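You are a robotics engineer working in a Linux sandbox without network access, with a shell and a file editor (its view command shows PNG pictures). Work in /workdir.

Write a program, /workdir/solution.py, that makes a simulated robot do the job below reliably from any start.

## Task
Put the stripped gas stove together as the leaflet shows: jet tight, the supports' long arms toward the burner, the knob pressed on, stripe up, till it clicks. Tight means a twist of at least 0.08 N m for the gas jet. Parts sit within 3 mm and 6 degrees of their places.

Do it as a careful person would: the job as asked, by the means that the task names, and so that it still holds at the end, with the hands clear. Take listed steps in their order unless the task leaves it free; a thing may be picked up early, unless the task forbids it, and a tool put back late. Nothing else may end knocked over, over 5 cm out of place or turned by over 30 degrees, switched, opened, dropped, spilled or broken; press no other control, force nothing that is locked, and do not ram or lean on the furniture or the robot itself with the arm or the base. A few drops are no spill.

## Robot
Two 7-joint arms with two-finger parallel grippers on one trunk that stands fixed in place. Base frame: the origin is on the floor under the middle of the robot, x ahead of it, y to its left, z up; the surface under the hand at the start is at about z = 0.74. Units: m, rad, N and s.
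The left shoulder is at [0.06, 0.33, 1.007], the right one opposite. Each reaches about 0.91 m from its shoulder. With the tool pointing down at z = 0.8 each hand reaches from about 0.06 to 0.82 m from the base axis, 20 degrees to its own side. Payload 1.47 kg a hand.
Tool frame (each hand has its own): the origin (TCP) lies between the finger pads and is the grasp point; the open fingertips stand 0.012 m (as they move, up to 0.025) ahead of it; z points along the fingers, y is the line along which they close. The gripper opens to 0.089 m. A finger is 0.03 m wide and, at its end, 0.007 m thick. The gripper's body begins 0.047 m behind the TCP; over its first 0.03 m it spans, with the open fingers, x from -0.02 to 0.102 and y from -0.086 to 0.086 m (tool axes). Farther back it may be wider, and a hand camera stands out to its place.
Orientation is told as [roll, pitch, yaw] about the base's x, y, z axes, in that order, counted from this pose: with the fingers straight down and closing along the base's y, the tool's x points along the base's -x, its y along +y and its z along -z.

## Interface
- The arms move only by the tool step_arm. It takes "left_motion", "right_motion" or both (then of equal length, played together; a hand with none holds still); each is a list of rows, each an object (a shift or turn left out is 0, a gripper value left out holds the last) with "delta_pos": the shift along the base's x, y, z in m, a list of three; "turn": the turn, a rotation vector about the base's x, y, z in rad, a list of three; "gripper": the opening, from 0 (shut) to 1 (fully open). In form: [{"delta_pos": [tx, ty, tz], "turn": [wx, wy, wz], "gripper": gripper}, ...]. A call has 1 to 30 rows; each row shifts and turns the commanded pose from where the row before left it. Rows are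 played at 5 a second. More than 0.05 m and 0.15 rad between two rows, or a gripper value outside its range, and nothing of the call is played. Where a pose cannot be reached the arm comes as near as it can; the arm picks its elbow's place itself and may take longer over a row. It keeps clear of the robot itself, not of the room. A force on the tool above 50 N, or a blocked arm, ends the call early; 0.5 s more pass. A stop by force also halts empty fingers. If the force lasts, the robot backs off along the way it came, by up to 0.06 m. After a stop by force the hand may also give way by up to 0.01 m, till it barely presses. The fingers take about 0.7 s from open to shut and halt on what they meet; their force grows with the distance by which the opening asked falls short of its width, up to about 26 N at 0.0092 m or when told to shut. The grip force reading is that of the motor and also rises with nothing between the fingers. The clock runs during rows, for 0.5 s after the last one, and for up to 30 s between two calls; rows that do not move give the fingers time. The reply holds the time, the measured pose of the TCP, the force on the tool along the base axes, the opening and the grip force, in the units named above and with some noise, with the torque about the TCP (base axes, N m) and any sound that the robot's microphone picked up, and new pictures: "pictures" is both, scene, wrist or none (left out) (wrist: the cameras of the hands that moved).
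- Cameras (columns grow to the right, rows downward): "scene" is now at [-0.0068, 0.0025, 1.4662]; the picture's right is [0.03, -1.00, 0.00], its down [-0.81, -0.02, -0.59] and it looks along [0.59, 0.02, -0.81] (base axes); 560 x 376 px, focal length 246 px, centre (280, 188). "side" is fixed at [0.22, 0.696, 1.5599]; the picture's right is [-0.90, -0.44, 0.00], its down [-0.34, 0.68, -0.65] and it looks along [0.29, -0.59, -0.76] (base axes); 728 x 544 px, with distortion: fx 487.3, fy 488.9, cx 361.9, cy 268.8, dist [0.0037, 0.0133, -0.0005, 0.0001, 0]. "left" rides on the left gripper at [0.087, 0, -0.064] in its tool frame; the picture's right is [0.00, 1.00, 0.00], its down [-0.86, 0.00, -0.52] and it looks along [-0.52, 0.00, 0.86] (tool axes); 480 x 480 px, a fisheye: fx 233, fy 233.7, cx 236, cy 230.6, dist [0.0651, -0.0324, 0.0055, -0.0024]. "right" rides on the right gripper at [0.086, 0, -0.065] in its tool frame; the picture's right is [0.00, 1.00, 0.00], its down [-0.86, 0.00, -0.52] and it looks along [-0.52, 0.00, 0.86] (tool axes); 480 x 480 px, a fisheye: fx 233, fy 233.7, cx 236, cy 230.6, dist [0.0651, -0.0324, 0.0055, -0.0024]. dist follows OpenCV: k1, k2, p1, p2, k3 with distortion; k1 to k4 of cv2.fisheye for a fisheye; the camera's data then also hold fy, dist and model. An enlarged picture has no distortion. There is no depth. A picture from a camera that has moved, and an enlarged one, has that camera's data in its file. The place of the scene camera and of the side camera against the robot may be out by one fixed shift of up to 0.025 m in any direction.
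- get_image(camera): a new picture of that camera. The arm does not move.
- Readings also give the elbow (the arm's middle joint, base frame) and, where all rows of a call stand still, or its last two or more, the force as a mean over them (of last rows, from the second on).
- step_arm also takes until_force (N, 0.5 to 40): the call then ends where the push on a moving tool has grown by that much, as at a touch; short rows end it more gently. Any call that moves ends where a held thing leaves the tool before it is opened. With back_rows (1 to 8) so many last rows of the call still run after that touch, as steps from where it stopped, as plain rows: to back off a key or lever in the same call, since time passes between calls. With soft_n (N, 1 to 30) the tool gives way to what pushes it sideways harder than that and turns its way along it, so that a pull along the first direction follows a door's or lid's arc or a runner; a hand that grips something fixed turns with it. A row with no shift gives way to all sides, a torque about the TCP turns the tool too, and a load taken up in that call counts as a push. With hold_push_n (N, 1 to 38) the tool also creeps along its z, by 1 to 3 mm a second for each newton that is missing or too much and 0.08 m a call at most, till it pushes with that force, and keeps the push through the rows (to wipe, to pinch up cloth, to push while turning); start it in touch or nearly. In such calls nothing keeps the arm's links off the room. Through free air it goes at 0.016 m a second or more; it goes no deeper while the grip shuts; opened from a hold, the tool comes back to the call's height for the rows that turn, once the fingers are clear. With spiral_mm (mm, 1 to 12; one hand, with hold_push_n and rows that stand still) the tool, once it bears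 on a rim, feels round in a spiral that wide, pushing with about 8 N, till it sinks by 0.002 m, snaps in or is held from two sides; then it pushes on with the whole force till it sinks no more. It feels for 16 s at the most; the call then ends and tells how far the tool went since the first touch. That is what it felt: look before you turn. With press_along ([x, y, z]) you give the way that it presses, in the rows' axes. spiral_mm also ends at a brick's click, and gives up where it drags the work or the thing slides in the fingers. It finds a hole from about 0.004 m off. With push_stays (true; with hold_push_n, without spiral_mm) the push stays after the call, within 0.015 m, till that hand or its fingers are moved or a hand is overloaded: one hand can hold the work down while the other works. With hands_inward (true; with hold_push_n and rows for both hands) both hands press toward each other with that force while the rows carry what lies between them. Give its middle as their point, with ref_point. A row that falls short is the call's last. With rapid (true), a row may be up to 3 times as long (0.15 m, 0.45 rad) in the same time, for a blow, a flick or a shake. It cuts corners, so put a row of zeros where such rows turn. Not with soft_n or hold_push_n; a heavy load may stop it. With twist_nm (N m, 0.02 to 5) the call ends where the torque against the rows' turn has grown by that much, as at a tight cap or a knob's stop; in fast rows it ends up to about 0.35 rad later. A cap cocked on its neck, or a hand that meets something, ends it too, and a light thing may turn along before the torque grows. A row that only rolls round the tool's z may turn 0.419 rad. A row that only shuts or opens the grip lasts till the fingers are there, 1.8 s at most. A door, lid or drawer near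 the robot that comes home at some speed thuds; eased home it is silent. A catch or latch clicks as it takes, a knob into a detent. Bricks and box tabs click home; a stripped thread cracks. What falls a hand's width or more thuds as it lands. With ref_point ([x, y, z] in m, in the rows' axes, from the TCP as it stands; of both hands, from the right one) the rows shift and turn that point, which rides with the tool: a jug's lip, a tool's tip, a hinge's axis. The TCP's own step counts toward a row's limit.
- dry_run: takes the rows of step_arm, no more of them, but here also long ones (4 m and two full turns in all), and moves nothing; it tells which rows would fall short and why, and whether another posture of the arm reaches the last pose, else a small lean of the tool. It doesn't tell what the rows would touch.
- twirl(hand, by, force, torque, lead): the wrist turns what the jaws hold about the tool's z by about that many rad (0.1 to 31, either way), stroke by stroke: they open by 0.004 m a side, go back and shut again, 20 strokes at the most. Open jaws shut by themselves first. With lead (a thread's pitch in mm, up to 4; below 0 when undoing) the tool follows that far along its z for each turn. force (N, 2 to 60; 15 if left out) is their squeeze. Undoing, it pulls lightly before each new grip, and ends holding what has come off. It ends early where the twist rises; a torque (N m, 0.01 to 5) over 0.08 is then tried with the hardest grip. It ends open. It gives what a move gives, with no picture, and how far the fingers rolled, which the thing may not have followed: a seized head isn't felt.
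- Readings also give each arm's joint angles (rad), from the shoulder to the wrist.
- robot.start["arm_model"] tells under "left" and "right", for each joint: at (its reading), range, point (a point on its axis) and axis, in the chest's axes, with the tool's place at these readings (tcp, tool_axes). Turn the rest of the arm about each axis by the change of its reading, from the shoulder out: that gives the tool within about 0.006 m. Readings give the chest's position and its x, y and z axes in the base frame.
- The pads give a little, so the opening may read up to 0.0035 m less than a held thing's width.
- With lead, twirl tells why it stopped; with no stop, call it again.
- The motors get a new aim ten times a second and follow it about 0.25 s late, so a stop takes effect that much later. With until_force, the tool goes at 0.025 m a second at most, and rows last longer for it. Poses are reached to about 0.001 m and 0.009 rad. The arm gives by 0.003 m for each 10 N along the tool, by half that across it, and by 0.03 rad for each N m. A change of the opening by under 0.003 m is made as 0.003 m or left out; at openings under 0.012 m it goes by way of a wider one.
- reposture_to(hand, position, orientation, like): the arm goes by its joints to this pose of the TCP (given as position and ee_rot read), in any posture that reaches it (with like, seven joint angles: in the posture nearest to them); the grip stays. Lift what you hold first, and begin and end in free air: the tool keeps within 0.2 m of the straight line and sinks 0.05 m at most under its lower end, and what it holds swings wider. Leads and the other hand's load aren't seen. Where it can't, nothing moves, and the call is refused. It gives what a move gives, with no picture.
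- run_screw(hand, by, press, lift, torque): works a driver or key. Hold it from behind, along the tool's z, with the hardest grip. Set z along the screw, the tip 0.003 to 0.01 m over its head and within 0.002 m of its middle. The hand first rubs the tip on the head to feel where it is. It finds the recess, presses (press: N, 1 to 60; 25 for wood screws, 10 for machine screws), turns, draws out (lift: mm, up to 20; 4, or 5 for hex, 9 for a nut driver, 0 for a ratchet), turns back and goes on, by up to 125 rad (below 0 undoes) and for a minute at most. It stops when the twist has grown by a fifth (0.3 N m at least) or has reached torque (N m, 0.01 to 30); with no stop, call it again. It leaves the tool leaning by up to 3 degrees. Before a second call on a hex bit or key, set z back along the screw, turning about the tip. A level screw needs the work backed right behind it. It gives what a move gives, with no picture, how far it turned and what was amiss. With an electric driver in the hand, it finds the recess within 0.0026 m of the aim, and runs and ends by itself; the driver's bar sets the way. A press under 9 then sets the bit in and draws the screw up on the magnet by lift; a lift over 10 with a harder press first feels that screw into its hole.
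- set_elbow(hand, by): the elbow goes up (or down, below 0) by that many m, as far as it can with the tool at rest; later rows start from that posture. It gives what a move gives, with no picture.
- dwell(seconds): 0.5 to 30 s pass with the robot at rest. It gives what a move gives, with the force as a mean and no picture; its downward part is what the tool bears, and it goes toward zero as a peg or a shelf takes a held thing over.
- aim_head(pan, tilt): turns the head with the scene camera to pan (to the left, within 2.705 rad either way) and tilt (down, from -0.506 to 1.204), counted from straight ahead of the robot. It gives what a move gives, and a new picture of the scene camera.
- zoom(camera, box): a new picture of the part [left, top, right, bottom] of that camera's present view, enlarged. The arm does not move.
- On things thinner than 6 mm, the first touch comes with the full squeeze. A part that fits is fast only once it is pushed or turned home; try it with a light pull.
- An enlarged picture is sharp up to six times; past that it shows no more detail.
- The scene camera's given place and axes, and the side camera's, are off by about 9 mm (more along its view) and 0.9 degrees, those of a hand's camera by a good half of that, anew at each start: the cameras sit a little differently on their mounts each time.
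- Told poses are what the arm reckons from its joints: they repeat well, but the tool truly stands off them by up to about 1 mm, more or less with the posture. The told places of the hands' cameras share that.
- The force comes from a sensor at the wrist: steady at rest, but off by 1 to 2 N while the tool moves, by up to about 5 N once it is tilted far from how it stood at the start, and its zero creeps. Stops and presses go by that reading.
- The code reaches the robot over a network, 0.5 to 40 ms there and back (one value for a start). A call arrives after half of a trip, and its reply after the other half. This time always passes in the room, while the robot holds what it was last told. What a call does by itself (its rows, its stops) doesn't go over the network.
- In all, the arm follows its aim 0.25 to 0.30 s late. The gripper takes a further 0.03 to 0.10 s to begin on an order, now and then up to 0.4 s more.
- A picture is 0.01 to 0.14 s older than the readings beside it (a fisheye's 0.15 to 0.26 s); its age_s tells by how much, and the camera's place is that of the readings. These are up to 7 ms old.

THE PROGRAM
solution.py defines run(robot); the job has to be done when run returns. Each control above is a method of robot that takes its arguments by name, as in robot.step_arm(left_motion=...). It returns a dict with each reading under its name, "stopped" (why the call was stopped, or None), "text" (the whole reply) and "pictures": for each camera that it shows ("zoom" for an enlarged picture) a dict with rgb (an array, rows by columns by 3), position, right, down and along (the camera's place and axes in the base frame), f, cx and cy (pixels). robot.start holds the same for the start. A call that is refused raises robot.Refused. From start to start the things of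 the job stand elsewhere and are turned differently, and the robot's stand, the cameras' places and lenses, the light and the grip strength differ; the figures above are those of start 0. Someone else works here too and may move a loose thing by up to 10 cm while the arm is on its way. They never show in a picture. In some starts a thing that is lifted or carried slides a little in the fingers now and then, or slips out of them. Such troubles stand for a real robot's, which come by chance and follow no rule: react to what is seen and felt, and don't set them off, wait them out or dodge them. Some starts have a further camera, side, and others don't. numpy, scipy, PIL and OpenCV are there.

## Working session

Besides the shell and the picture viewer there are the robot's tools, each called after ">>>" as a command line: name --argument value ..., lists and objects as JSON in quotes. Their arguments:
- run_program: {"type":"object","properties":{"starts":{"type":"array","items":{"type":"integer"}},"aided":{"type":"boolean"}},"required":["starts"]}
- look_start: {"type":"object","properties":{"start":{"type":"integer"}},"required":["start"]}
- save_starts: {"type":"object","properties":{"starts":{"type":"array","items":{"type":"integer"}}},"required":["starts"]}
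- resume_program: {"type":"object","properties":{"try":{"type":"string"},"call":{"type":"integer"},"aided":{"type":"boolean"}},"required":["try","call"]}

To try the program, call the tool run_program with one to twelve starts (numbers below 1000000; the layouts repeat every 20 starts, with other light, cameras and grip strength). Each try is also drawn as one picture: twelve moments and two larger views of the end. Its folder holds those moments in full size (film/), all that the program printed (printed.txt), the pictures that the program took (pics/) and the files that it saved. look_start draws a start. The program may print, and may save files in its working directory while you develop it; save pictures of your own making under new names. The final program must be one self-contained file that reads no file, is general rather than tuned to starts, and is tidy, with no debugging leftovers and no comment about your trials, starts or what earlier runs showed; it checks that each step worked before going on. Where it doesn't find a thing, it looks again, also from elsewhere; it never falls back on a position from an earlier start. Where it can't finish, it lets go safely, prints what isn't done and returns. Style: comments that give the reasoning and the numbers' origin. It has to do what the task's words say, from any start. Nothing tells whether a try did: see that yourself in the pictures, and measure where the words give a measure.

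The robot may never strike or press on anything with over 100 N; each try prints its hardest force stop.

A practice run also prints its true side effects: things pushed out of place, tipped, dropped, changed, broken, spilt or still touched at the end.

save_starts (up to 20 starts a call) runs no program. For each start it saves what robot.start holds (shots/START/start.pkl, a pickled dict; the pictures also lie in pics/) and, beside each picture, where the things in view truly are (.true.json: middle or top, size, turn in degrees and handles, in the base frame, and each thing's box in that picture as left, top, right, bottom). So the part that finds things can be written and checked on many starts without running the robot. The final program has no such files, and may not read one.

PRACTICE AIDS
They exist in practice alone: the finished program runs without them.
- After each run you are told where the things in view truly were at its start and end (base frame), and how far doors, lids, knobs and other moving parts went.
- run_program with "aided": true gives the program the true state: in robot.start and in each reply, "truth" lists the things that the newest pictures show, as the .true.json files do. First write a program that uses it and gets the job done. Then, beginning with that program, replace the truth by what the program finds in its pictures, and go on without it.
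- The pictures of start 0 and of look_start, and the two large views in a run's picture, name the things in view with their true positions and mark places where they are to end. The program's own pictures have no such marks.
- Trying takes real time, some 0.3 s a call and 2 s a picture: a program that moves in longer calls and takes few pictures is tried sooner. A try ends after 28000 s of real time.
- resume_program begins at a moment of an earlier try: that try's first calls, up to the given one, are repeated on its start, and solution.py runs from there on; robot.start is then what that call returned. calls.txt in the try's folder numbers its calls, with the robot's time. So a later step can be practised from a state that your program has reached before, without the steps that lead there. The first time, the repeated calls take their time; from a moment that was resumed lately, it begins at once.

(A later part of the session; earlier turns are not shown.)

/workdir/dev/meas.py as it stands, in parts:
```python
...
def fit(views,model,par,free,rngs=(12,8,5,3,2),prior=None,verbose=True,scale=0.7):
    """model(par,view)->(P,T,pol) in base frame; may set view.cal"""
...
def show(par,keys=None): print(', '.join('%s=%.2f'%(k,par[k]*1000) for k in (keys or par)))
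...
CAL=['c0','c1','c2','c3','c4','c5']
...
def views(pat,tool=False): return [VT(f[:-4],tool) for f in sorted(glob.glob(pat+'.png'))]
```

```bash
cd /workdir; cat dev/e5.py; cat dev/m5.py; cat dev/m3.py | head -80; head -60 truth_all.txt
```

```text
def run(robot):
    x=Y(robot); T=truth(robot); savestart(robot)
    c=lambda n,i=0: np.array(T[n][i]['centre'])
    x.to('right',[0.35,-0.35,1.1])
    x.to('left',[0.36,0.15,1.0],0,0.3); x.fingers('left','0')
    S=c('stripped gas stove'); a=np.radians(T['stripped gas stove'][0]['yaw'])
    B=S+Rz(a)@[-0.012,0,0]; B[2]=0.76
    k=0
    for pitch,dist,yaws in ((0,0.22,[0,1.05,2.1,3.14,4.2,5.0]),(0.5,0.24,[4.7,3.14,1.57,0]),(-0.3,0.26,[0,1.57]),(0,0.32,[3.14,1.57,0])):
        for yaw in yaws:
            x.look('left',B,dist,yaw,pitch,'st_%02d'%k,45); x.shot('left',B,130,'sw_%02d'%k); k+=1
    x.to('left',[0.36,0.15,1.0],0,0.3); x.fingers('left','1')
    x.to('left',[0.35,0.5,1.1],0,0)
    x.to('right',[0.36,-0.25,1.0],0,0.3); x.fingers('right','0')
    B=c('burner cup'); 
    if np.hypot(B[0]-0.06,B[1]+0.33)>0.5: print('far cup')
    B[2]=0.785
    k=0
    for pitch,dist,yaws in ((0,0.2,[0,-1.05,-2.1,-3.14,-4.2,-5.0]),(0.5,0.22,[-4.7,-3.14,-1.57,0]),(-0.3,0.24,[0,-1.57]),(0,0.32,[-3.14,-1.57,0])):
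        for yaw in yaws:
            x.look('right',B,dist,yaw,pitch,'cup_%02d'%k,50); k+=1
    x.to('right',[0.36,-0.25,1.0],0,0.3); x.fingers('right','1')
import sys; sys.path.insert(0,'/workdir/dev')
from m2 import *
import meas
def fingm(q):
    h=0.0444; cs=[]
    for s in (-1,1):
        cs+=[seg([0.015,s*(h+q['t1']),0.008],[0.015,s*(h+q['t1']),-0.004],10,s,0.02),
           seg([0.015,s*(h+0.003),q['zt']],[0.015,s*(h+0.006),q['zt']],5,s,0.02),
           seg([-0.009,s*(h+0.0003),q['zp']],[0.009,s*(h+0.0003),q['zp']],12,s,0.02),
           seg([q['xp'],s*(h+0.0003),-0.024],[q['xp'],s*(h+0.0003),0.005],18,s,0.02),
           seg([0.008,s*(h+q['t2']),-0.004],[0.008,s*(h+q['t2']),-0.022],12,s,0.02)]
    P,T,p=cat(cs); return P,T,p*0
cal0=pickle.load(open('/workdir/dev/cal0.pkl','rb'))
def model(q,v):
    meas.OFF=q['off']*1000
    sub={k:q[k+v.key] for k in CAL}
    if v.tool: v.cal(calof(sub)); return fingm(q)
    sub.update({k:q[k+v.key] for k in('x','y','yaw')}); return stove({**q,**sub},v)
if __name__=='__main__':
    q=dict(off=0.0005,t1=0.0068,zt=0.0105,zp=0.011,xp=-0.0145,t2=0.0135,hr=0.0121,hz=0.7704,tr=0.002,tz=0.7794,br=0.0065,bz=0.7803,sr=0.0102,sz=0.7816,sx=0.041,w0=-0.103,w1=0.103,wy=0.103,wz=0.818)
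    G=list(q); F=[];Sv=[]
    for s in (8,14,19,15):
        d=f'/workdir/runs/007_start{s}/'; st=pickle.load(open(d+'start.pkl','rb')); T={t['name']:t for t in st['truth']}
        S=np.array(T['stripped gas stove']['centre']); key='L%d'%s
        q.update({k+key:c for k,c in zip(CAL,cal0[s,'left'])}); q.update({'x'+key:S[0]+0.0058,'y'+key:S[1]+0.021,'yaw'+key:-np.pi/2})
        fs=views(d+'fin_left*',True); vs=views(d+'st_*')[::2]+views(d+'sw_*')
        for v in fs+vs: v.key=key
        q=fit(fs,model,q,[k+key for k in CAL],rngs=(25,15,8,5),prior={k+key:(q[k+key],0.003) for k in CAL})
        q=fit(vs,model,q,[k+key for k in ('x','y','yaw')],rngs=(8,5))
        F+=fs; Sv+=vs
    q=fit(F,model,q,['t1','zt','zp','xp','t2'],rngs=(8,5))
    show(q)
    q=fit(F+Sv,model,q,list(q),rngs=(4,3)); show(q)
    pickle.dump(q,open('/workdir/dev/q5.pkl','wb'))
    draw(F[::4]+F[1::4],model,q,'/workdir/view/m.png',4,1)
    for key in ('L8','L14','L19','L15'):
        for k in (0,2):
            fs=[v for v in F if v.key==key][k:k+2]
            p=fit(fs,model,q,[k+key for k in CAL],rngs=(3,2),scale=0.3); show(p,[k+key for k in CAL])
import sys; sys.path.insert(0,'/workdir/dev')
from meas import *
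np.set_printoptions(suppress=True,linewidth=200,precision=2)
for s in (8,19):
    d=f'/workdir/runs/007_start{s}/'
    for f in sorted(glob.glob(d+'st_*.png'))+sorted(glob.glob(d+'cup_*.png'))[:8]:
        v=V(f[:-4]); h=v.hand; r=v.d['read']
        R=Rot.from_euler('xyz',r[h+'_ee_rot']).as_matrix()@R0
        M=R.T@v.R0
        nom=np.array([[0,1,0],[-0.8560,0,-0.5170],[-0.5170,0,0.8560]]).T
        print(s,v.name,R.T@(v.p0-r[h+'_position'])*1000,Rot.from_matrix(M@ortho(nom).T).as_rotvec()*1000,r[h+'_ee_rot'],r[h+'_joint angles'])
== 0 [0.3867, 0.0627, 1.0719] [0.3949, -0.2407, 1.0742] [0.026, 0.944] [0.0, -0.0, 1.007] ['scene', 'right', 'left', 'side']
   burner cap [0.566, -0.394, 0.748] [0.058, 0.058, 0.017] -78.0 0 [0.74, 0.757] 
   burner crown [0.375, 0.466, 0.756] [0.056, 0.056, 0.016] -95.0 0 [0.748, 0.764] 
   burner cup [0.735, -0.249, 0.766] [0.054, 0.054, 0.051] 24.0 0 [0.74, 0.791] 
   canister bay cover [0.543, -0.129, 0.753] [0.07, 0.261, 0.026] -90.0 0 [0.74, 0.766] 
   drip pan [0.605, 0.433, 0.754] [0.22, 0.22, 0.028] -88.0 0 [0.74, 0.767] 
   gas jet [0.368, 0.381, 0.757] [0.015, 0.015, 0.018] -95.0 0 [0.748, 0.766] 
   gas knob [0.387, -0.246, 0.768] [0.039, 0.039, 0.029] -70.0 90 [0.749, 0.788] 
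   knob rest [0.393, -0.244, 0.746] [0.06, 0.05, 0.013] -70.0 0 [0.74, 0.753] 
   pan support [0.463, -0.253, 0.775] [0.078, 0.004, 0.055] -82.0 0 [0.748, 0.803] 
   pan support [0.503, -0.248, 0.775] [0.078, 0.004, 0.055] -82.0 0 [0.748, 0.803] 
   pan support [0.542, -0.242, 0.775] [0.078, 0.004, 0.055] -82.0 0 [0.748, 0.803] 
   pan support [0.582, -0.237, 0.775] [0.078, 0.004, 0.055] -82.0 0 [0.748, 0.803] 
   spark igniter [0.364, 0.331, 0.78] [0.012, 0.012, 0.065] -95.0 0 [0.748, 0.813] 
   stripped gas stove [0.498, 0.086, 0.779] [0.335, 0.277, 0.078] -174.0 0 [0.74, 0.818] 
   support rack [0.523, -0.252, 0.751] [0.07, 0.156, 0.022] -82.0 0 [0.74, 0.762] 
== 1 [0.3754, 0.1116, 1.0889] [0.3358, -0.2014, 1.1142] [0.222, 0.991] [-0.0001, 0.0, 1.007] ['scene', 'right', 'left', 'side']
   burner cap [0.364, -0.251, 0.748] [0.058, 0.058, 0.017] 148.0 0 [0.74, 0.757] 
   burner crown [0.309, 0.587, 0.756] [0.056, 0.056, 0.016] -87.0 0 [0.748, 0.764] 
   burner cup [0.586, -0.317, 0.766] [0.054, 0.054, 0.051] -8.0 0 [0.74, 0.791] 
   canister bay cover [0.492, -0.045, 0.753] [0.07, 0.261, 0.026] -90.0 0 [0.74, 0.766] 
   drip pan [0.503, 0.507, 0.754] [0.22, 0.22, 0.028] -90.0 0 [0.74, 0.767] 
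   gas jet [0.314, 0.502, 0.757] [0.015, 0.015, 0.018] -87.0 0 [0.748, 0.766] 
   gas knob [0.304, -0.147, 0.768] [0.039, 0.039, 0.029] -87.0 90 [0.749, 0.788] 
   knob rest [0.31, -0.146, 0.746] [0.06, 0.05, 0.013] -87.0 0 [0.74, 0.753] 
   pan support [0.561, -0.13, 0.775] [0.078, 0.004, 0.055] -124.0 0 [0.748, 0.803] 
   pan support [0.595, -0.153, 0.775] [0.078, 0.004, 0.055] -124.0 0 [0.748, 0.803] 
   pan support [0.628, -0.175, 0.775] [0.078, 0.004, 0.055] -124.0 0 [0.748, 0.803] 
   pan support [0.661, -0.197, 0.775] [0.078, 0.004, 0.055] -124.0 0 [0.748, 0.803] 
   spark igniter [0.316, 0.452, 0.78] [0.012, 0.012, 0.065] -87.0 0 [0.748, 0.813] 
   stripped gas stove [0.481, 0.19, 0.779] [0.335, 0.277, 0.078] -90.0 0 [0.74, 0.818] 
== 2 [0.4307, 0.1692, 1.0732] [0.4216, -0.1903, 1.032] [0.23, 0.99] [-0.0001, -0.0001, 1.007] ['scene', 'right', 'left', 'side']
   burner cap [0.284, 0.045, 0.748] [0.058, 0.058, 0.017] -56.0 0 [0.74, 0.757] 
   burner crown [0.348, 0.562, 0.756] [0.056, 0.056, 0.016] -98.0 0 [0.748, 0.764] 
   burner cup [0.622, -0.291, 0.766] [0.054, 0.054, 0.051] -5.0 0 [0.74, 0.791] 
   canister bay cover [0.515, -0.051, 0.753] [0.07, 0.261, 0.026] -90.0 0 [0.74, 0.766] 
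   drip pan [0.614, 0.499, 0.754] [0.22, 0.22, 0.028] 85.0 0 [0.74, 0.767] 
   gas jet [0.335, 0.478, 0.757] [0.015, 0.015, 0.018] -98.0 0 [0.748, 0.766] 
   gas knob [0.307, -0.164, 0.768] [0.039, 0.039, 0.029] -64.0 90 [0.749, 0.788] 
   heat cover [0.542, -0.45, 0.751] [0.135, 0.135, 0.022] -90.0 0 [0.74, 0.762] 
   knob rest [0.312, -0.162, 0.746] [0.06, 0.05, 0.013] -64.0 0 [0.74, 0.753] 
   pan support [0.423, -0.149, 0.775] [0.078, 0.004, 0.055] -93.0 0 [0.748, 0.803] 
   pan support [0.463, -0.152, 0.775] [0.078, 0.004, 0.055] -93.0 0 [0.748, 0.803] 
   pan support [0.503, -0.154, 0.775] [0.078, 0.004, 0.055] -93.0 0 [0.748, 0.803] 
   pan support [0.543, -0.156, 0.775] [0.078, 0.004, 0.055] -93.0 0 [0.748, 0.803] 
   spark igniter [0.328, 0.429, 0.78] [0.012, 0.012, 0.065] -98.0 0 [0.748, 0.813] 
   stripped gas stove [0.481, 0.19, 0.779] [0.335, 0.277, 0.078] -90.0 0 [0.74, 0.818] 
   support rack [0.482, -0.16, 0.751] [0.07, 0.156, 0.022] -93.0 0 [0.74, 0.762] 
== 3 [0.3762, 0.1086, 1.0789] [0.3817, -0.2617, 1.0745] [0.175, 0.939] [0.0001, -0.0002, 1.0067] ['scene', 'right', 'left', 'side']
   burner cap [0.436, -0.274, 0.748] [0.058, 0.058, 0.017] 153.0 0 [0.74, 0.757] 
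   burner crown [0.373, 0.518, 0.756] [0.056, 0.056, 0.016] -84.0 0 [0.748, 0.764] 
   burner cup [0.699, -0.354, 0.766] [0.054, 0.054, 0.051] -131.0 0 [0.74, 0.791] 
   canister bay cover [0.586, -0.101, 0.753] [0.07, 0.261, 0.026] 94.0 0 [0.74, 0.766] 
   drip pan [0.59, 0.46, 0.754] [0.22, 0.22, 0.028] -95.0 0 [0.74, 0.767] 
   gas jet [0.382, 0.434, 0.757] [0.015, 0.015, 0.018] -84.0 0 [0.748, 0.766] 
   gas knob [0.387, -0.103, 0.768] [0.039, 0.039, 0.029] -72.0 90 [0.749, 0.788] 
   knob rest [0.392, -0.102, 0.746] [0.06, 0.05, 0.013] -72.0 0 [0.74, 0.753] 
   pan support [0.542, -0.223, 0.775] [0.078, 0.004, 0.055] -90.0 0 [0.748, 0.803] 
   pan support [0.582, -0.223, 0.775] [0.078, 0.004, 0.055] -90.0 0 [0.748, 0.803] 
   pan support [0.622, -0.223, 0.775] [0.078, 0.004, 0.055] -90.0 0 [0.748, 0.803] 
```

```bash
cd /workdir; ls runs/004_start3 runs/003_start17 runs/005_start3 runs/006_start3 view; cat dev/mont.py; cat dev/m2.py
```

```text
runs/003_start17:
calls.txt
film
film.png
l0.json
l0.png
lz00.json
lz00.png
lz01.json
lz01.png
lz02.json
lz02.png
lz03.json
lz03.png
lz04.json
lz04.png
lz05.json
lz05.png
lz06.json
lz06.png
lz07.json
lz07.png
lz08.json
lz08.png
lz09.json
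lz09.png
lz10.json
lz10.png
lz11.json
lz11.png
pics
printed.txt
solution.py

runs/004_start3:
calls.txt
cap.json
cap.png
cap_z.json
cap_z.png
capo.json
capo.png
capo_z.json
capo_z.png
cov.json
cov.png
cov_z.json
cov_z.png
cup.json
cup.png
cup_z.json
cup_z.png
cupo.json
cupo.png
cupo_z.json
cupo_z.png
film
film.png
front.json
front.png
front_z.json
front_z.png
jet.json
jet.png
jet_z.json
jet_z.png
jet_z0.json
jet_z0.png
jet_z1.json
jet_z1.png
jeto.json
jeto.png
jeto_z.json
jeto_z.png
jeto_z0.json
jeto_z0.png
jeto_z1.json
jeto_z1.png
knob.json
knob.png
knob_z.json
knob_z.png
knobo.json
knobo.png
knobo_z.json
knobo_z.png
knobs.json
knobs.png
knobs_z.json
knobs_z.png
pan.json
pan.png
pan_z.json
pan_z.png
pan_z0.json
pan_z0.png
pano.json
pano.png
pano_z.json
pano_z.png
pano_z0.json
pano_z0.png
pics
printed.txt
solution.py
stove.json
stove.png
stove_z.json
stove_z.png
stove_z0.json
stove_z0.png
stove_z1.json
stove_z1.png
stoveo.json
stoveo.png
stoveo_z.json
stoveo_z.png
sup.json
sup.png
sup_z.json
sup_z.png
supo.json
supo.png
supo_z.json
supo_z.png

runs/005_start3:
calls.txt
film
film.png
pics
printed.txt
solution.py

runs/006_start3:
calls.txt
f00.json
f00.png
f03.json
f03.png
f06.json
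f06.png
f10.json
f10.png
fa.json
fa.png
fb.json
fb.png
fc.json
fc.png
film
film.png
fz00.json
fz00.png
fz03.json
fz03.png
fz06.json
fz06.png
fz10.json
fz10.png
pics
printed.txt
solution.py

view:
m.png
m2.png
sc0.png
sc10.png
import sys,cv2,numpy as np,os
# usage: mont.py out cols scale rot files...
out,cols,sc,rot=sys.argv[1],int(sys.argv[2]),float(sys.argv[3]),int(sys.argv[4])
fs=sys.argv[5:]
ims=[]
for f in fs:
    i=cv2.imread(f)
    if rot: i=np.ascontiguousarray(i[::-1,::-1])
    if sc!=1: i=cv2.resize(i,None,fx=sc,fy=sc,interpolation=cv2.INTER_AREA if sc<1 else cv2.INTER_CUBIC)
    cv2.putText(i,os.path.basename(f)[:-4],(4,14),0,0.5,(0,0,255),1)
    ims.append(i)
h=max(i.shape[0] for i in ims); w=max(i.shape[1] for i in ims)
ims=[cv2.copyMakeBorder(i,0,h-i.shape[0],0,w-i.shape[1],0) for i in ims]
while len(ims)%cols: ims.append(ims[0]*0)
cv2.imwrite(out,np.vstack([np.hstack(ims[r:r+cols]) for r in range(0,len(ims),cols)]))
import sys; sys.path.insert(0,'/workdir/dev')
from m1 import *
def stove(q,v):
    v.cal(calof(q)); R=q['hr']/np.cos(np.pi/6)
    c=cat([poly([(R*np.cos(a),R*np.sin(a)) for a in np.arange(6)*np.pi/3+np.pi/2],q['hz'],6),
           ring(q['tr'],q['tz'],n=16),
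           ring(q['br'],q['bz'],(q['sx'],0),30,1),ring(q['sr'],q['sz'],(q['sx'],0),30),
           rect(q['w0'],q['w1'],-q['wy'],q['wy'],q['wz'],14)])
    return place(c,q['x'],q['y'],0,q['yaw'])
if __name__=='__main__':
  out={}
  for s in (8,14,19,15):
    d=f'/workdir/runs/007_start{s}/'; st=pickle.load(open(d+'start.pkl','rb')); T={t['name']:t for t in st['truth']}
    vs=[V(f[:-4]) for f in sorted(glob.glob(d+'st_*.png'))]; ws=[V(f[:-4]) for f in sorted(glob.glob(d+'sw_*.png'))]
    S=np.array(T['stripped gas stove']['centre']); 
    k=[0,1,2,3,4,12,13,14]
    x=init([vs[i] for i in k],np.array([S[0]+0.005,S[1]-0.02,0.779]),0.0065); print(s,np.round(x*1000,1))
    q=dict(zip(CAL,x[:6])); q.update(x=x[6],y=x[7]+0.04,yaw=-np.pi/2,hr=0.012,hz=x[8]-0.010,tr=0.002,tz=x[8],br=0.0064,bz=x[8]+0.001,sr=0.0098,sz=x[8]+0.003,sx=0.04,w0=-0.102,w1=0.102,wy=0.102,wz=0.818)
    q=fit(vs,stove,q,['x','y','hz','bz','sz','yaw']+CAL,rngs=(20,12,8,5),prior={k:(0,0.005) for k in CAL})
    q=fit(vs+ws,stove,q,[k for k in q],rngs=(5,3,2)); show(q); out[s,'left']=calof(q)
    if s==8: draw(vs[:8]+ws[6:10],stove,q,'/workdir/view/m.png')
  pickle.dump(out,open('/workdir/dev/cal0.pkl','wb'))
```

View /workdir/start0/pics/000_side.png

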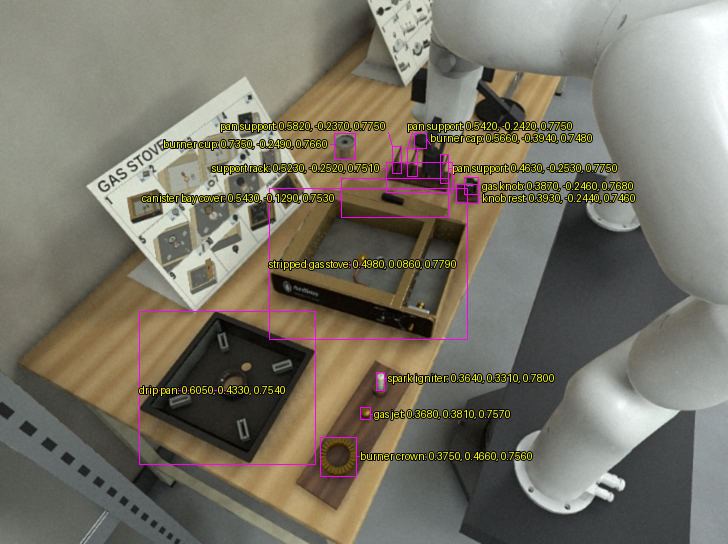

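```bash
cd /workdir; export OMP_NUM_THREADS=1; d=runs/004_start3; python dev/mont.py view/m.png 4 0.8 1 $d/{cap_z,capo_z,cup_z,cupo_z,cov,cov_z,front,front_z,jet_z,jeto_z,jeto_z0,jeto_z1}.png;  python dev/mont.py view/m2.png 4 0.8 1 $d/{knob_z,knobo_z,knobs_z,pan_z,pan_z0,pano_z,pano_z0,stove_z,stoveo_z,stove,sup_z,supo_z}.png
```

```text
(no output)
```

View /workdir/view/m.png

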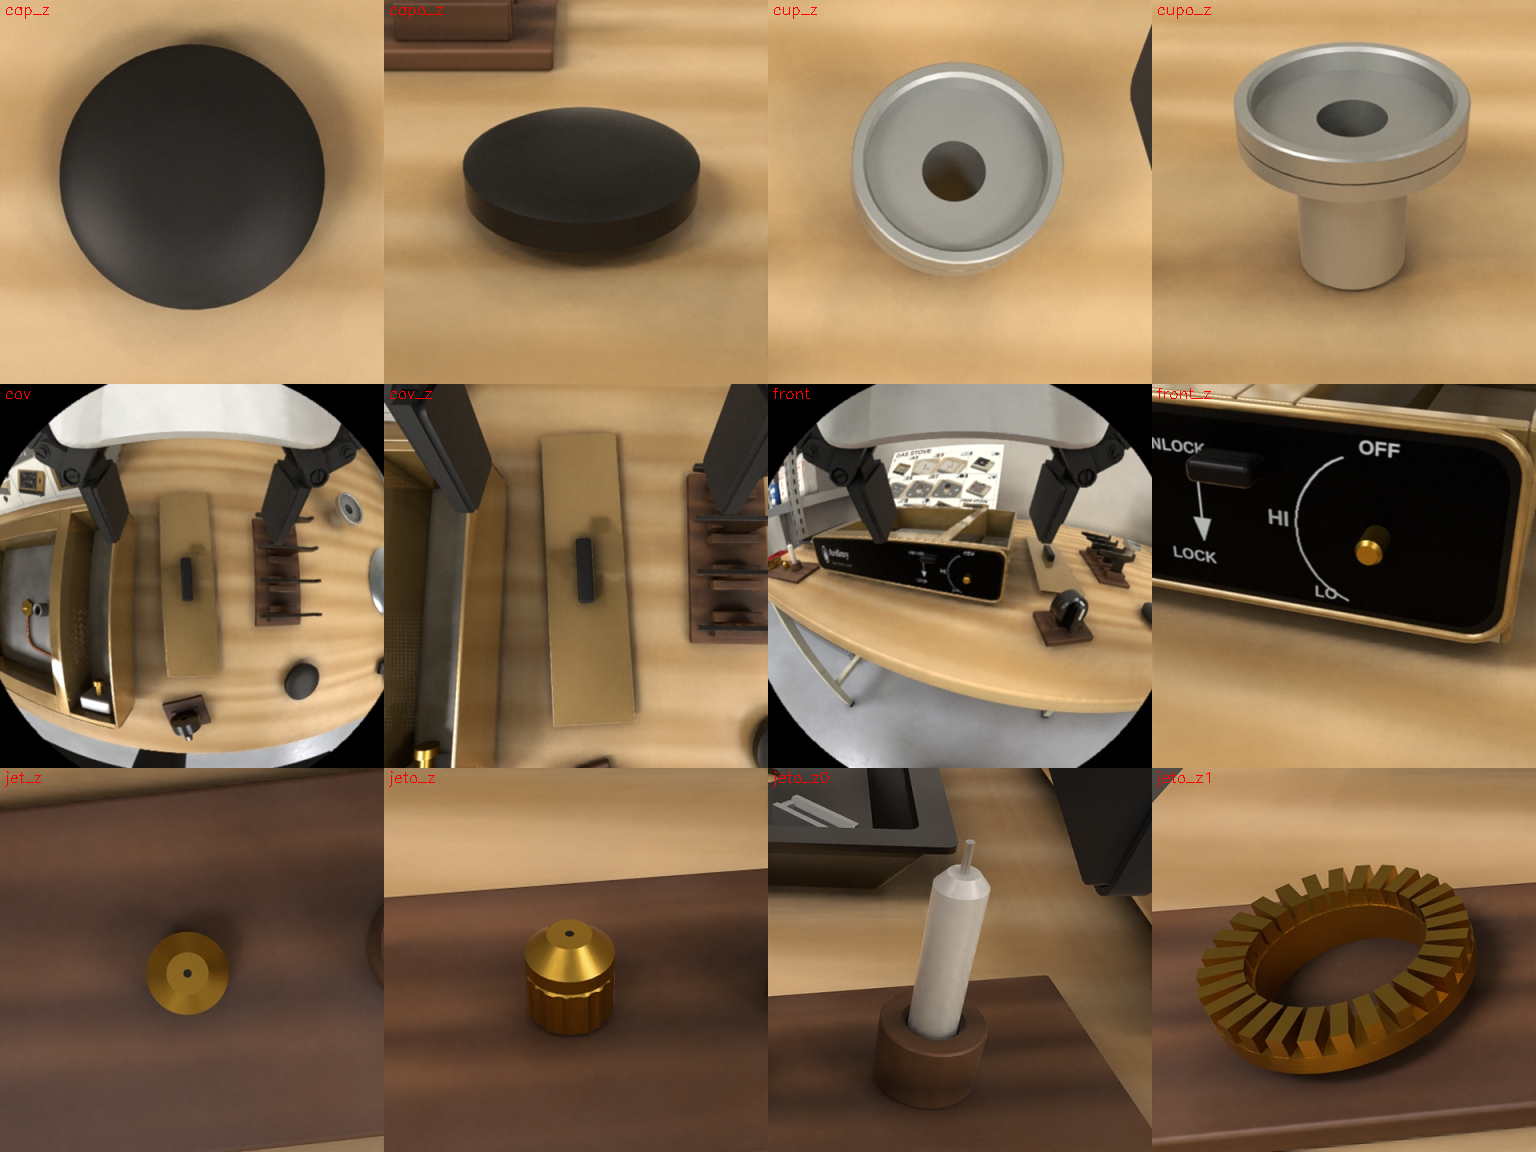

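View /workdir/view/m2.png

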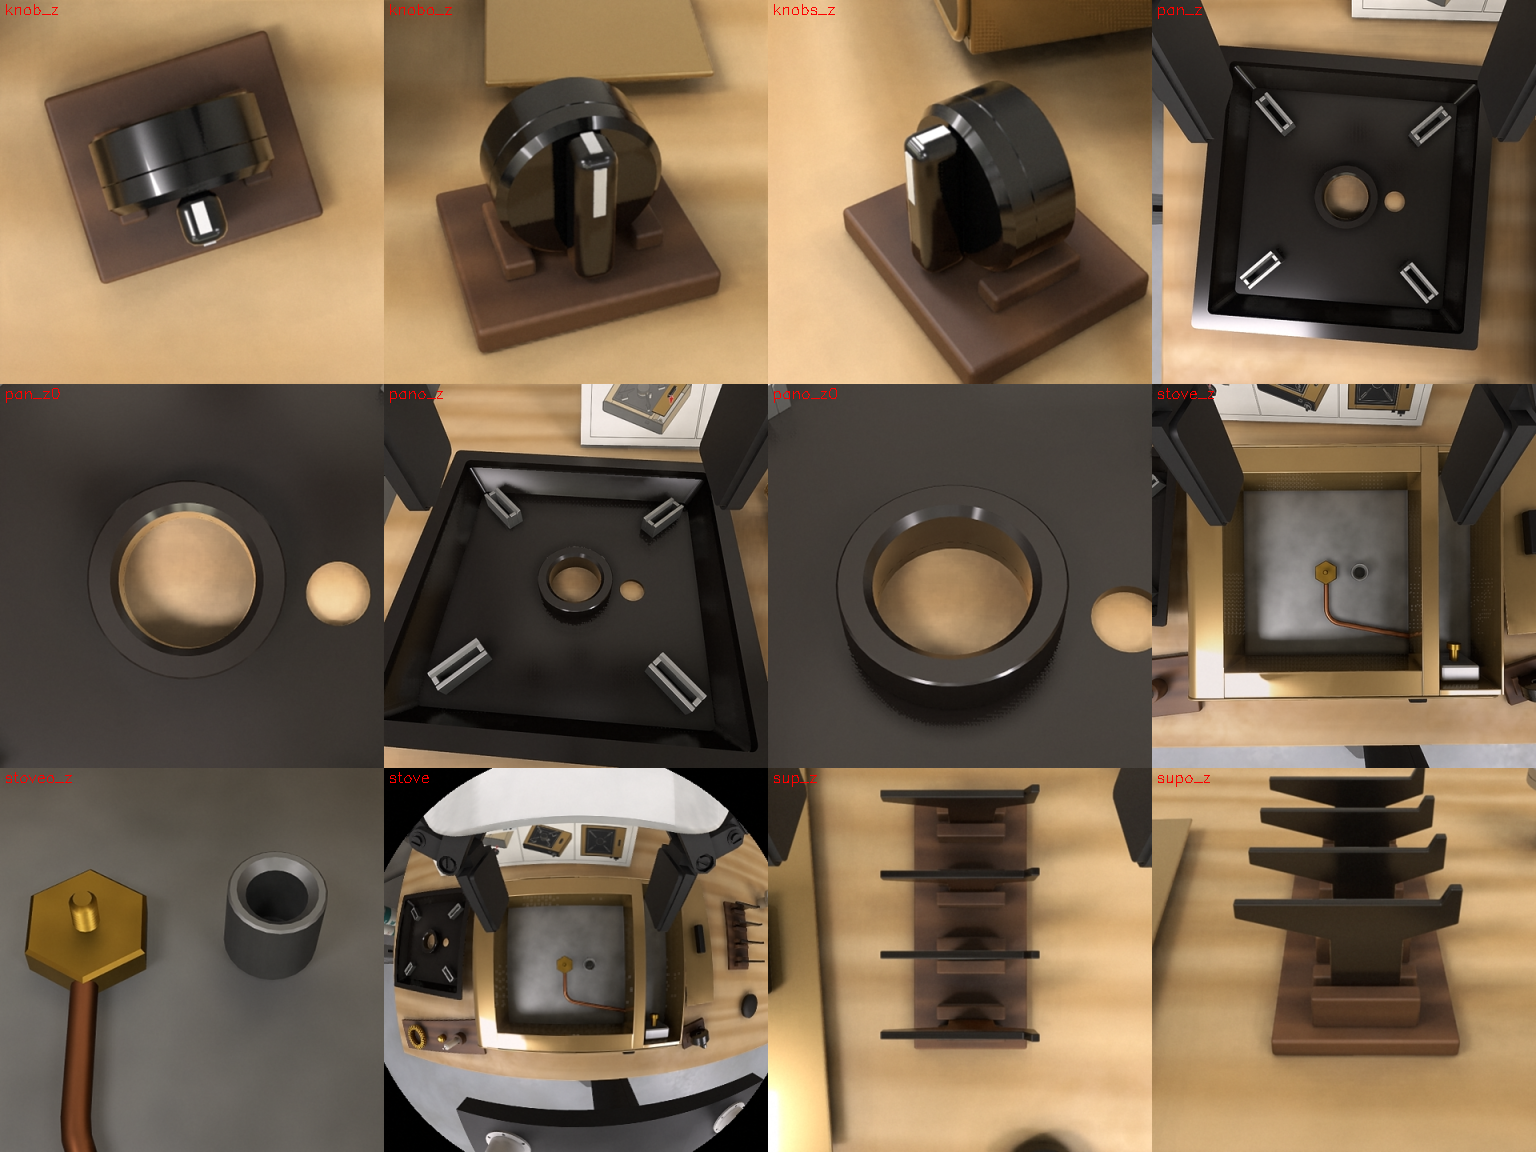

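```bash
cd /workdir; export OMP_NUM_THREADS=1; python dev/mont.py view/m.png 4 0.8 0 runs/007_start8/fin_left_0_{a,b}.png runs/007_start15/fin_left_1_{a,b}.png runs/006_start3/{fa,fb,fc,f10,f06,f03,f00,fz00}.png; cat dev/e4.py; cat runs/007_start8/fin_left_0_a.json
```

```text
def run(robot):
    x=X(robot); T=truth(robot)
    t0=time.time()
    def show(tag,r,h='left'):
        s=tag if 'time' not in r else '%s t=%.1f p=%s r=%s F=%s M=%s o=%.4f g=%.1f'%(tag,r['time'],r[h+'_position'],r[h+'_ee_rot'],r[h+'_wrist_force'],r[h+'_moment'],r[h+'_opening'],r[h+'_gripper_force'])
        if r.get('pictures') and h in r['pictures']:
            p=r['pictures'][h]; s+=' cam %s %s %s'%(p['position'],p['right'],p['along'])
        print(s,'real %.1f'%(time.time()-t0))
    show('start',robot.start)
    x.go('left',[0.45,0.3,0.95],R0); show('go',x.last)
    for i in range(3): show('img',robot.get_image(camera='left'))
    show('dwell',robot.dwell(seconds=1))
    for i in range(2): show('img',robot.get_image(camera='left'))
    for i in range(4): show('zero',robot.step_arm(left_motion=[{}]))
    for i in range(6): show('+0.3mm x',robot.step_arm(left_motion=[{'delta_pos':[0.0003,0,0]}]))
    for i in range(6): show('-0.3mm x',robot.step_arm(left_motion=[{'delta_pos':[-0.0003,0,0]}]))
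    for i in range(6): show('+0.5mm y',robot.step_arm(left_motion=[{'delta_pos':[0,0.0005,0]}]))
    for i in range(6): show('-0.5mm y',robot.step_arm(left_motion=[{'delta_pos':[0,-0.0005,0]}]))
    for i in range(4): show('-2mm z',robot.step_arm(left_motion=[{'delta_pos':[0,0,-0.002]}]))
    for i in range(4): show('+2mm z',robot.step_arm(left_motion=[{'delta_pos':[0,0,0.002]}]))
    for i in range(5): show('+3mrad y',robot.step_arm(left_motion=[{'turn':[0,0.003,0]}]))
    for i in range(5): show('-3mrad y',robot.step_arm(left_motion=[{'turn':[0,-0.003,0]}]))
    r=robot.dry_run(left_motion=[{'delta_pos':[0.2,0,0]},{'delta_pos':[0.2,0,0]},{'turn':[0,0,-2]}]); print(r)
    r=robot.dry_run(left_motion=[{'delta_pos':[0.1,0,0]},{'turn':[0,0,2]}]); print(r)
    x.last=robot.step_arm(left_motion=[{}])
    x.go('left',[0.4,0.3,1.05],R0)
    x.go('right',[0.40,-0.25,0.9],R0)
    for g in (1,0.6,0.3,0):
        r=robot.step_arm(right_motion=[{'gripper':g}]); show('grip',r,'right'); print(r['text'][-300:])
        x.img('right','f%02d'%(g*10))
        x.zoom('right',[90,200,390,460],'fz%02d'%(g*10))
        if g==1:
            x.zoom('right',[70,280,170,380],'fa'); x.zoom('right',[300,280,400,380],'fb')
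        if g==0: x.zoom('right',[186,270,286,370],'fc')
    show('end',robot.dwell(seconds=0.5),'right')
{"position": [0.295, 0.1497, 1.0879], "right": [0.0024, 1.0, -0.0033], "down": [0.97, -0.0015, 0.2431], "along": [0.2431, -0.0037, -0.97], "f": 784.7, "cx": 654.8, "cy": -109.8, "age_s": 0.215, "hand": "left", "read": {"left_position": [0.36, 0.1497, 0.9999], "left_ee_rot": [-0.004, 0.297, -0.004], "left_wrist_force": [0.2, -0.3, 0.1], "left_moment": [0.05, 0.01, -0.02], "left_opening": 0.0887, "left_gripper_force": 0.1, "left_joint angles": [0.628, -0.206, -0.162, 2.136, 0.103, 1.475, -2.693], "left_elbow": [0.0571, 0.3418, 1.3039], "left joints allow a turn about the tool's z of": [0.349, -5.76]}}
```

View /workdir/view/m.png

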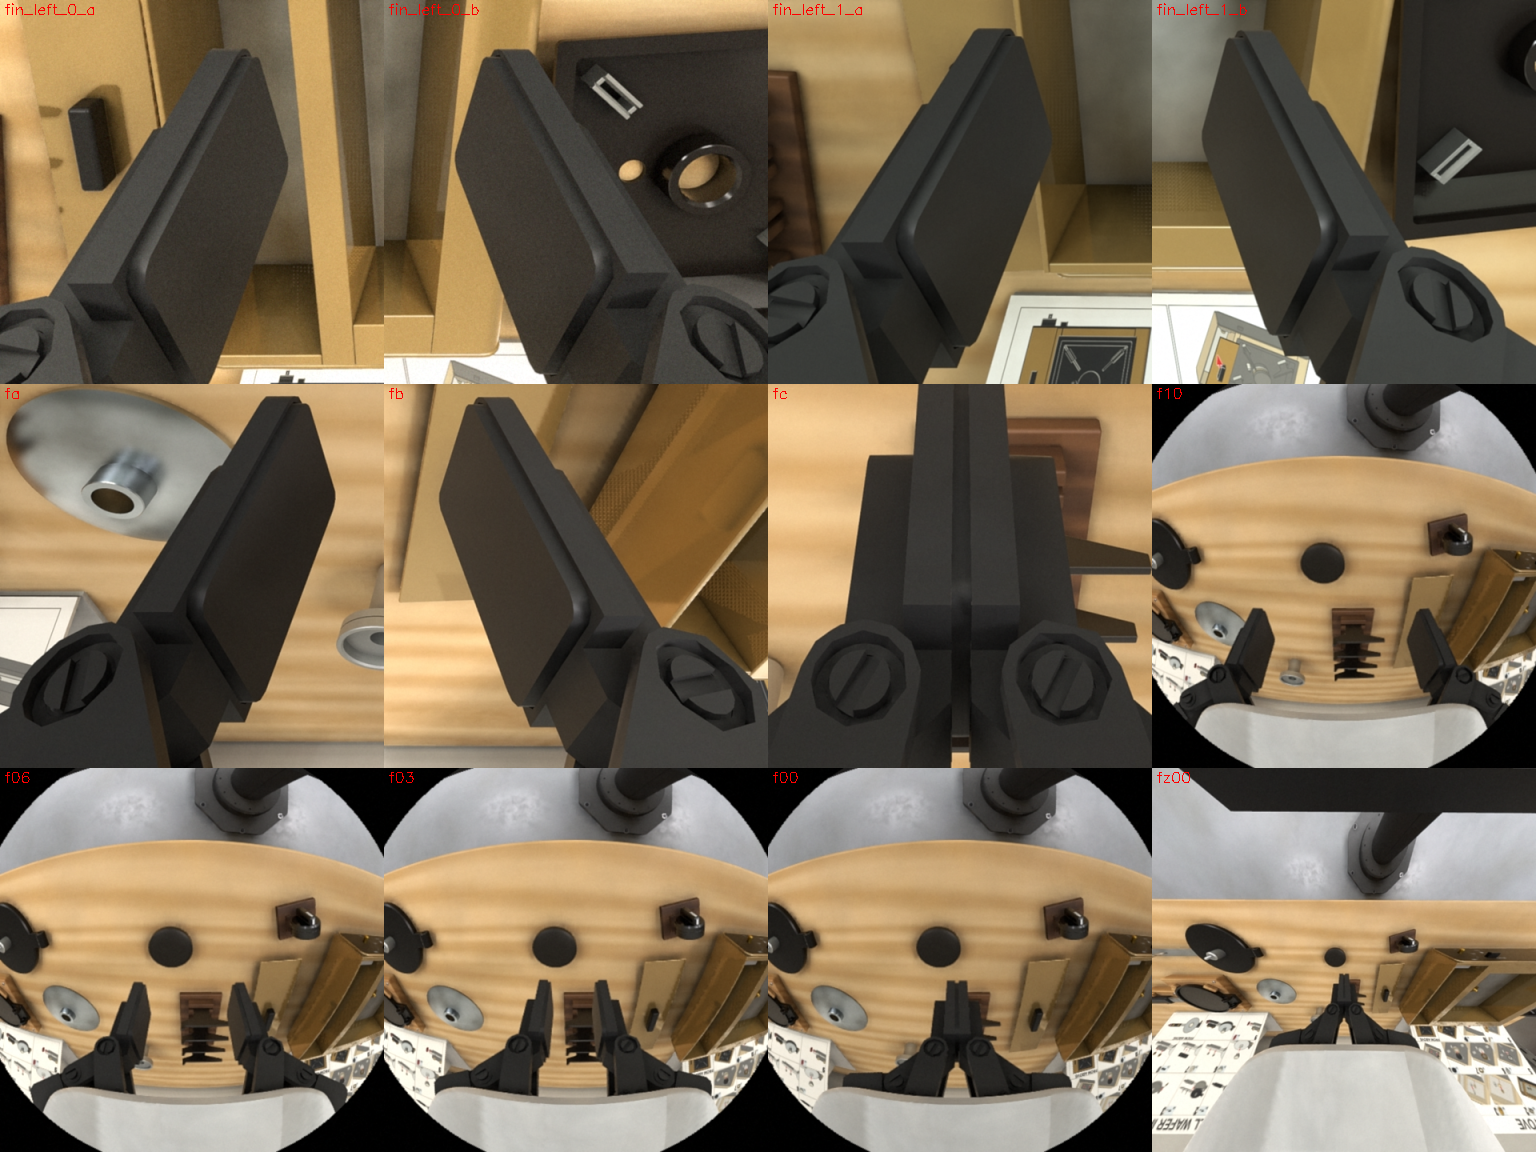

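```bash
cd /workdir; export OMP_NUM_THREADS=1; cat dev/m4.py; cat > dev/m6.py <<'E'
import sys; sys.path.insert(0,'/workdir/dev')
from m2 import *
import meas
meas.OFF=0.5
cal0=pickle.load(open('/workdir/dev/cal0.pkl','rb'))
out={}
if __name__=='__main__':
  for s in (8,14,19,15):
    d=f'/workdir/runs/007_start{s}/'; st=pickle.load(open(d+'start.pkl','rb')); T={t['name']:t for t in st['truth']}
    S=np.array(T['stripped gas stove']['centre'])
    q=dict(hr=0.0121,hz=0.7704,tr=0.002,tz=0.7794,br=0.0065,bz=0.7803,sr=0.0102,sz=0.7816,sx=0.041,w0=-0.103,w1=0.103,wy=0.103,wz=0.818)
    G=list(q)
    q.update(zip(CAL,cal0[s,'left'])); q.update(x=S[0]+0.0058,y=S[1]+0.021,yaw=-np.pi/2)
    vs=views(d+'st_*')+views(d+'sw_*')
    q=fit(vs,stove,q,CAL+['x','y','yaw'],rngs=(8,5,3)); show(q,CAL+['x','y','yaw'])
    q=fit(vs,stove,q,list(q),rngs=(3,2)); show(q); print(S)
    # per-view residual shifts
    o=[]
    for v in vs[:15]:
        p=fit([v],stove,q,['x','y'],rngs=(5,3),verbose=False); o.append([(p['x']-q['x'])*1e3,(p['y']-q['y'])*1e3])
    print(np.round(np.array(o).T,2))
    out[s]=q
  pickle.dump(out,open('/workdir/dev/q6.pkl','wb'))
E
time python dev/m6.py
```

```text
import sys; sys.path.insert(0,'/workdir/dev')
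from m2 import *
def fing(q,v):
    v.cal(calof(q)); h=0.0444; cs=[]
    for s in (-1,1):
        c=[seg([0.015,s*(h+q['t1']),q['zt']-0.001],[0.015,s*(h+q['t1']),q['zt']-0.016],10,s,0.02),
           seg([0.015,s*(h+0.003),q['zt']],[0.015,s*(h+0.006),q['zt']],4,s,0.02),
           seg([-0.010,s*(h+0.0003),q['zp']],[0.010,s*(h+0.0003),q['zp']],10,s,0.02),
           seg([q['xp'],s*(h+0.0003),-0.028],[q['xp'],s*(h+0.0003),0.006],16,s,0.02),
           seg([0.008,s*(h+q['t2']),-0.004],[0.008,s*(h+q['t2']),-0.022],10,s,0.02)]
        cs+=c
    P,T,p=cat(cs); return P,T,p*0
if __name__=='__main__':
  out={}
  for s in (8,14,19,15):
    d=f'/workdir/runs/007_start{s}/'; st=pickle.load(open(d+'start.pkl','rb')); T={t['name']:t for t in st['truth']}
    vs=views(d+'st_*'); ws=views(d+'sw_*')
    S=np.array(T['stripped gas stove']['centre']); 
    q=dict(zip(CAL,np.zeros(6))); q.update(x=S[0]+0.0058,y=S[1]+0.021,yaw=-np.pi/2,hr=0.0121,hz=0.771,tr=0.002,tz=0.780,br=0.0065,bz=0.7808,sr=0.0102,sz=0.7822,sx=0.041,w0=-0.103,w1=0.103,wy=0.103,wz=0.818)
    q=fit(ws,stove,q,CAL,rngs=(16,10,6,4),prior={k:(0,0.005) for k in CAL})
    q=fit(vs+ws,stove,q,CAL+['x','y'],rngs=(6,4))
    q=fit(vs+ws,stove,q,[k for k in q],rngs=(3,2)); show(q); out[s,'left']=calof(q)
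    if s==8:
        fs=views(d+'fin_left_0*',True); q.update(t1=0.007,zt=0.012,zp=0.0115,xp=-0.014,t2=0.013)
        draw(fs,fing,q,'/workdir/view/m.png',2,2)
  pickle.dump(out,open('/workdir/dev/cal0.pkl','wb'))
n 3987 of 5040 med |e| 0.45 px
c0=-0.57, c1=0.17, c2=-2.10, c3=7.11, c4=3.85, c5=-4.39, x=486.82, y=161.05, yaw=-1567.27
n 3901 of 5040 med |e| 0.43 px
hr=12.18, hz=770.41, tr=1.96, tz=779.38, br=6.52, bz=780.34, sr=10.21, sz=781.56, sx=41.00, w0=-103.23, w1=103.21, wy=103.20, wz=818.15, c0=-0.51, c1=0.17, c2=-2.59, c3=7.14, c4=3.57, c5=-5.01, x=486.83, y=161.03, yaw=-1566.67
[0.481 0.14  0.779]
[[ 0.1  -0.06 -0.09  0.08  0.11 -0.08  0.    0.03  0.05  0.09  0.2   0.18
   0.16  0.03 -0.22]
 [-0.13 -0.29  0.08  0.12  0.04  0.03 -0.03 -0.09 -0.08  0.11 -0.01  0.01
   0.43  0.18  0.05]]
n 3869 of 5040 med |e| 0.56 px
c0=-0.80, c1=-4.99, c2=-1.05, c3=3.46, c4=-2.50, c5=-3.76, x=536.83, y=161.31, yaw=-1568.93
n 3806 of 5040 med |e| 0.46 px
hr=12.26, hz=769.62, tr=1.97, tz=778.59, br=6.53, bz=779.56, sr=10.20, sz=780.93, sx=41.18, w0=-103.46, w1=103.55, wy=103.51, wz=817.56, c0=-0.83, c1=-5.48, c2=-1.62, c3=3.22, c4=-2.43, c5=-3.61, x=536.91, y=161.34, yaw=-1569.28
[0.531 0.14  0.779]
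[[ 0.01 -0.03 -0.01  0.14  0.13 -0.01  0.28 -0.1   0.01  0.13  0.16  0.08
  -0.04  0.05  0.15]
 [-0.02 -0.03 -0.03  0.28  0.35 -0.45 -0.25  0.2  -0.15  0.14  0.04  0.06
   0.07 -0.24 -0.06]]
n 3943 of 5040 med |e| 0.47 px
c0=-2.61, c1=0.48, c2=4.92, c3=-0.75, c4=2.74, c5=-4.36, x=537.61, y=111.03, yaw=-1567.26
n 3869 of 5040 med |e| 0.43 px
hr=12.23, hz=770.32, tr=1.96, tz=779.34, br=6.56, bz=780.31, sr=10.32, sz=781.57, sx=41.26, w0=-103.81, w1=103.86, wy=103.92, wz=818.23, c0=-2.63, c1=0.42, c2=3.19, c3=-0.74, c4=2.67, c5=-5.36, x=537.69, y=111.10, yaw=-1566.82
[0.531 0.09  0.779]
[[-0.08  0.07  0.1  -0.07  0.01  0.06 -0.18 -0.09  0.39  0.07  0.15  0.06
  -0.08 -0.3  -0.09]
 [ 0.07 -0.17  0.02  0.01 -0.02  0.16  0.09 -0.28  0.04  0.08 -0.09  0.04
   0.01 -0.41 -0.04]]
n 3891 of 5040 med |e| 0.63 px
c0=1.33, c1=2.14, c2=-6.62, c3=-2.75, c4=4.54, c5=-14.66, x=436.82, y=211.47, yaw=-1553.56
n 3765 of 5040 med |e| 0.52 px
hr=12.36, hz=770.23, tr=1.98, tz=779.57, br=6.62, bz=780.12, sr=10.22, sz=781.82, sx=41.56, w0=-104.37, w1=104.44, wy=104.74, wz=818.57, c0=1.36, c1=1.83, c2=-10.01, c3=-3.75, c4=4.35, c5=-14.65, x=436.89, y=211.61, yaw=-1554.19
[0.431 0.19  0.779]
[[ 0.19  0.25 -0.03  0.13  0.3   0.04 -0.23  0.06 -0.13  0.09 -1.13  0.13
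   0.3   0.23  1.46]
 [-0.18 -0.39 -0.07  0.33 -0.07 -0.2   0.    0.06 -0.03  0.11  0.09  0.66
  -0.08  0.2   0.01]]
real	0m17.992s
user	0m17.672s
sys	0m0.284s
```

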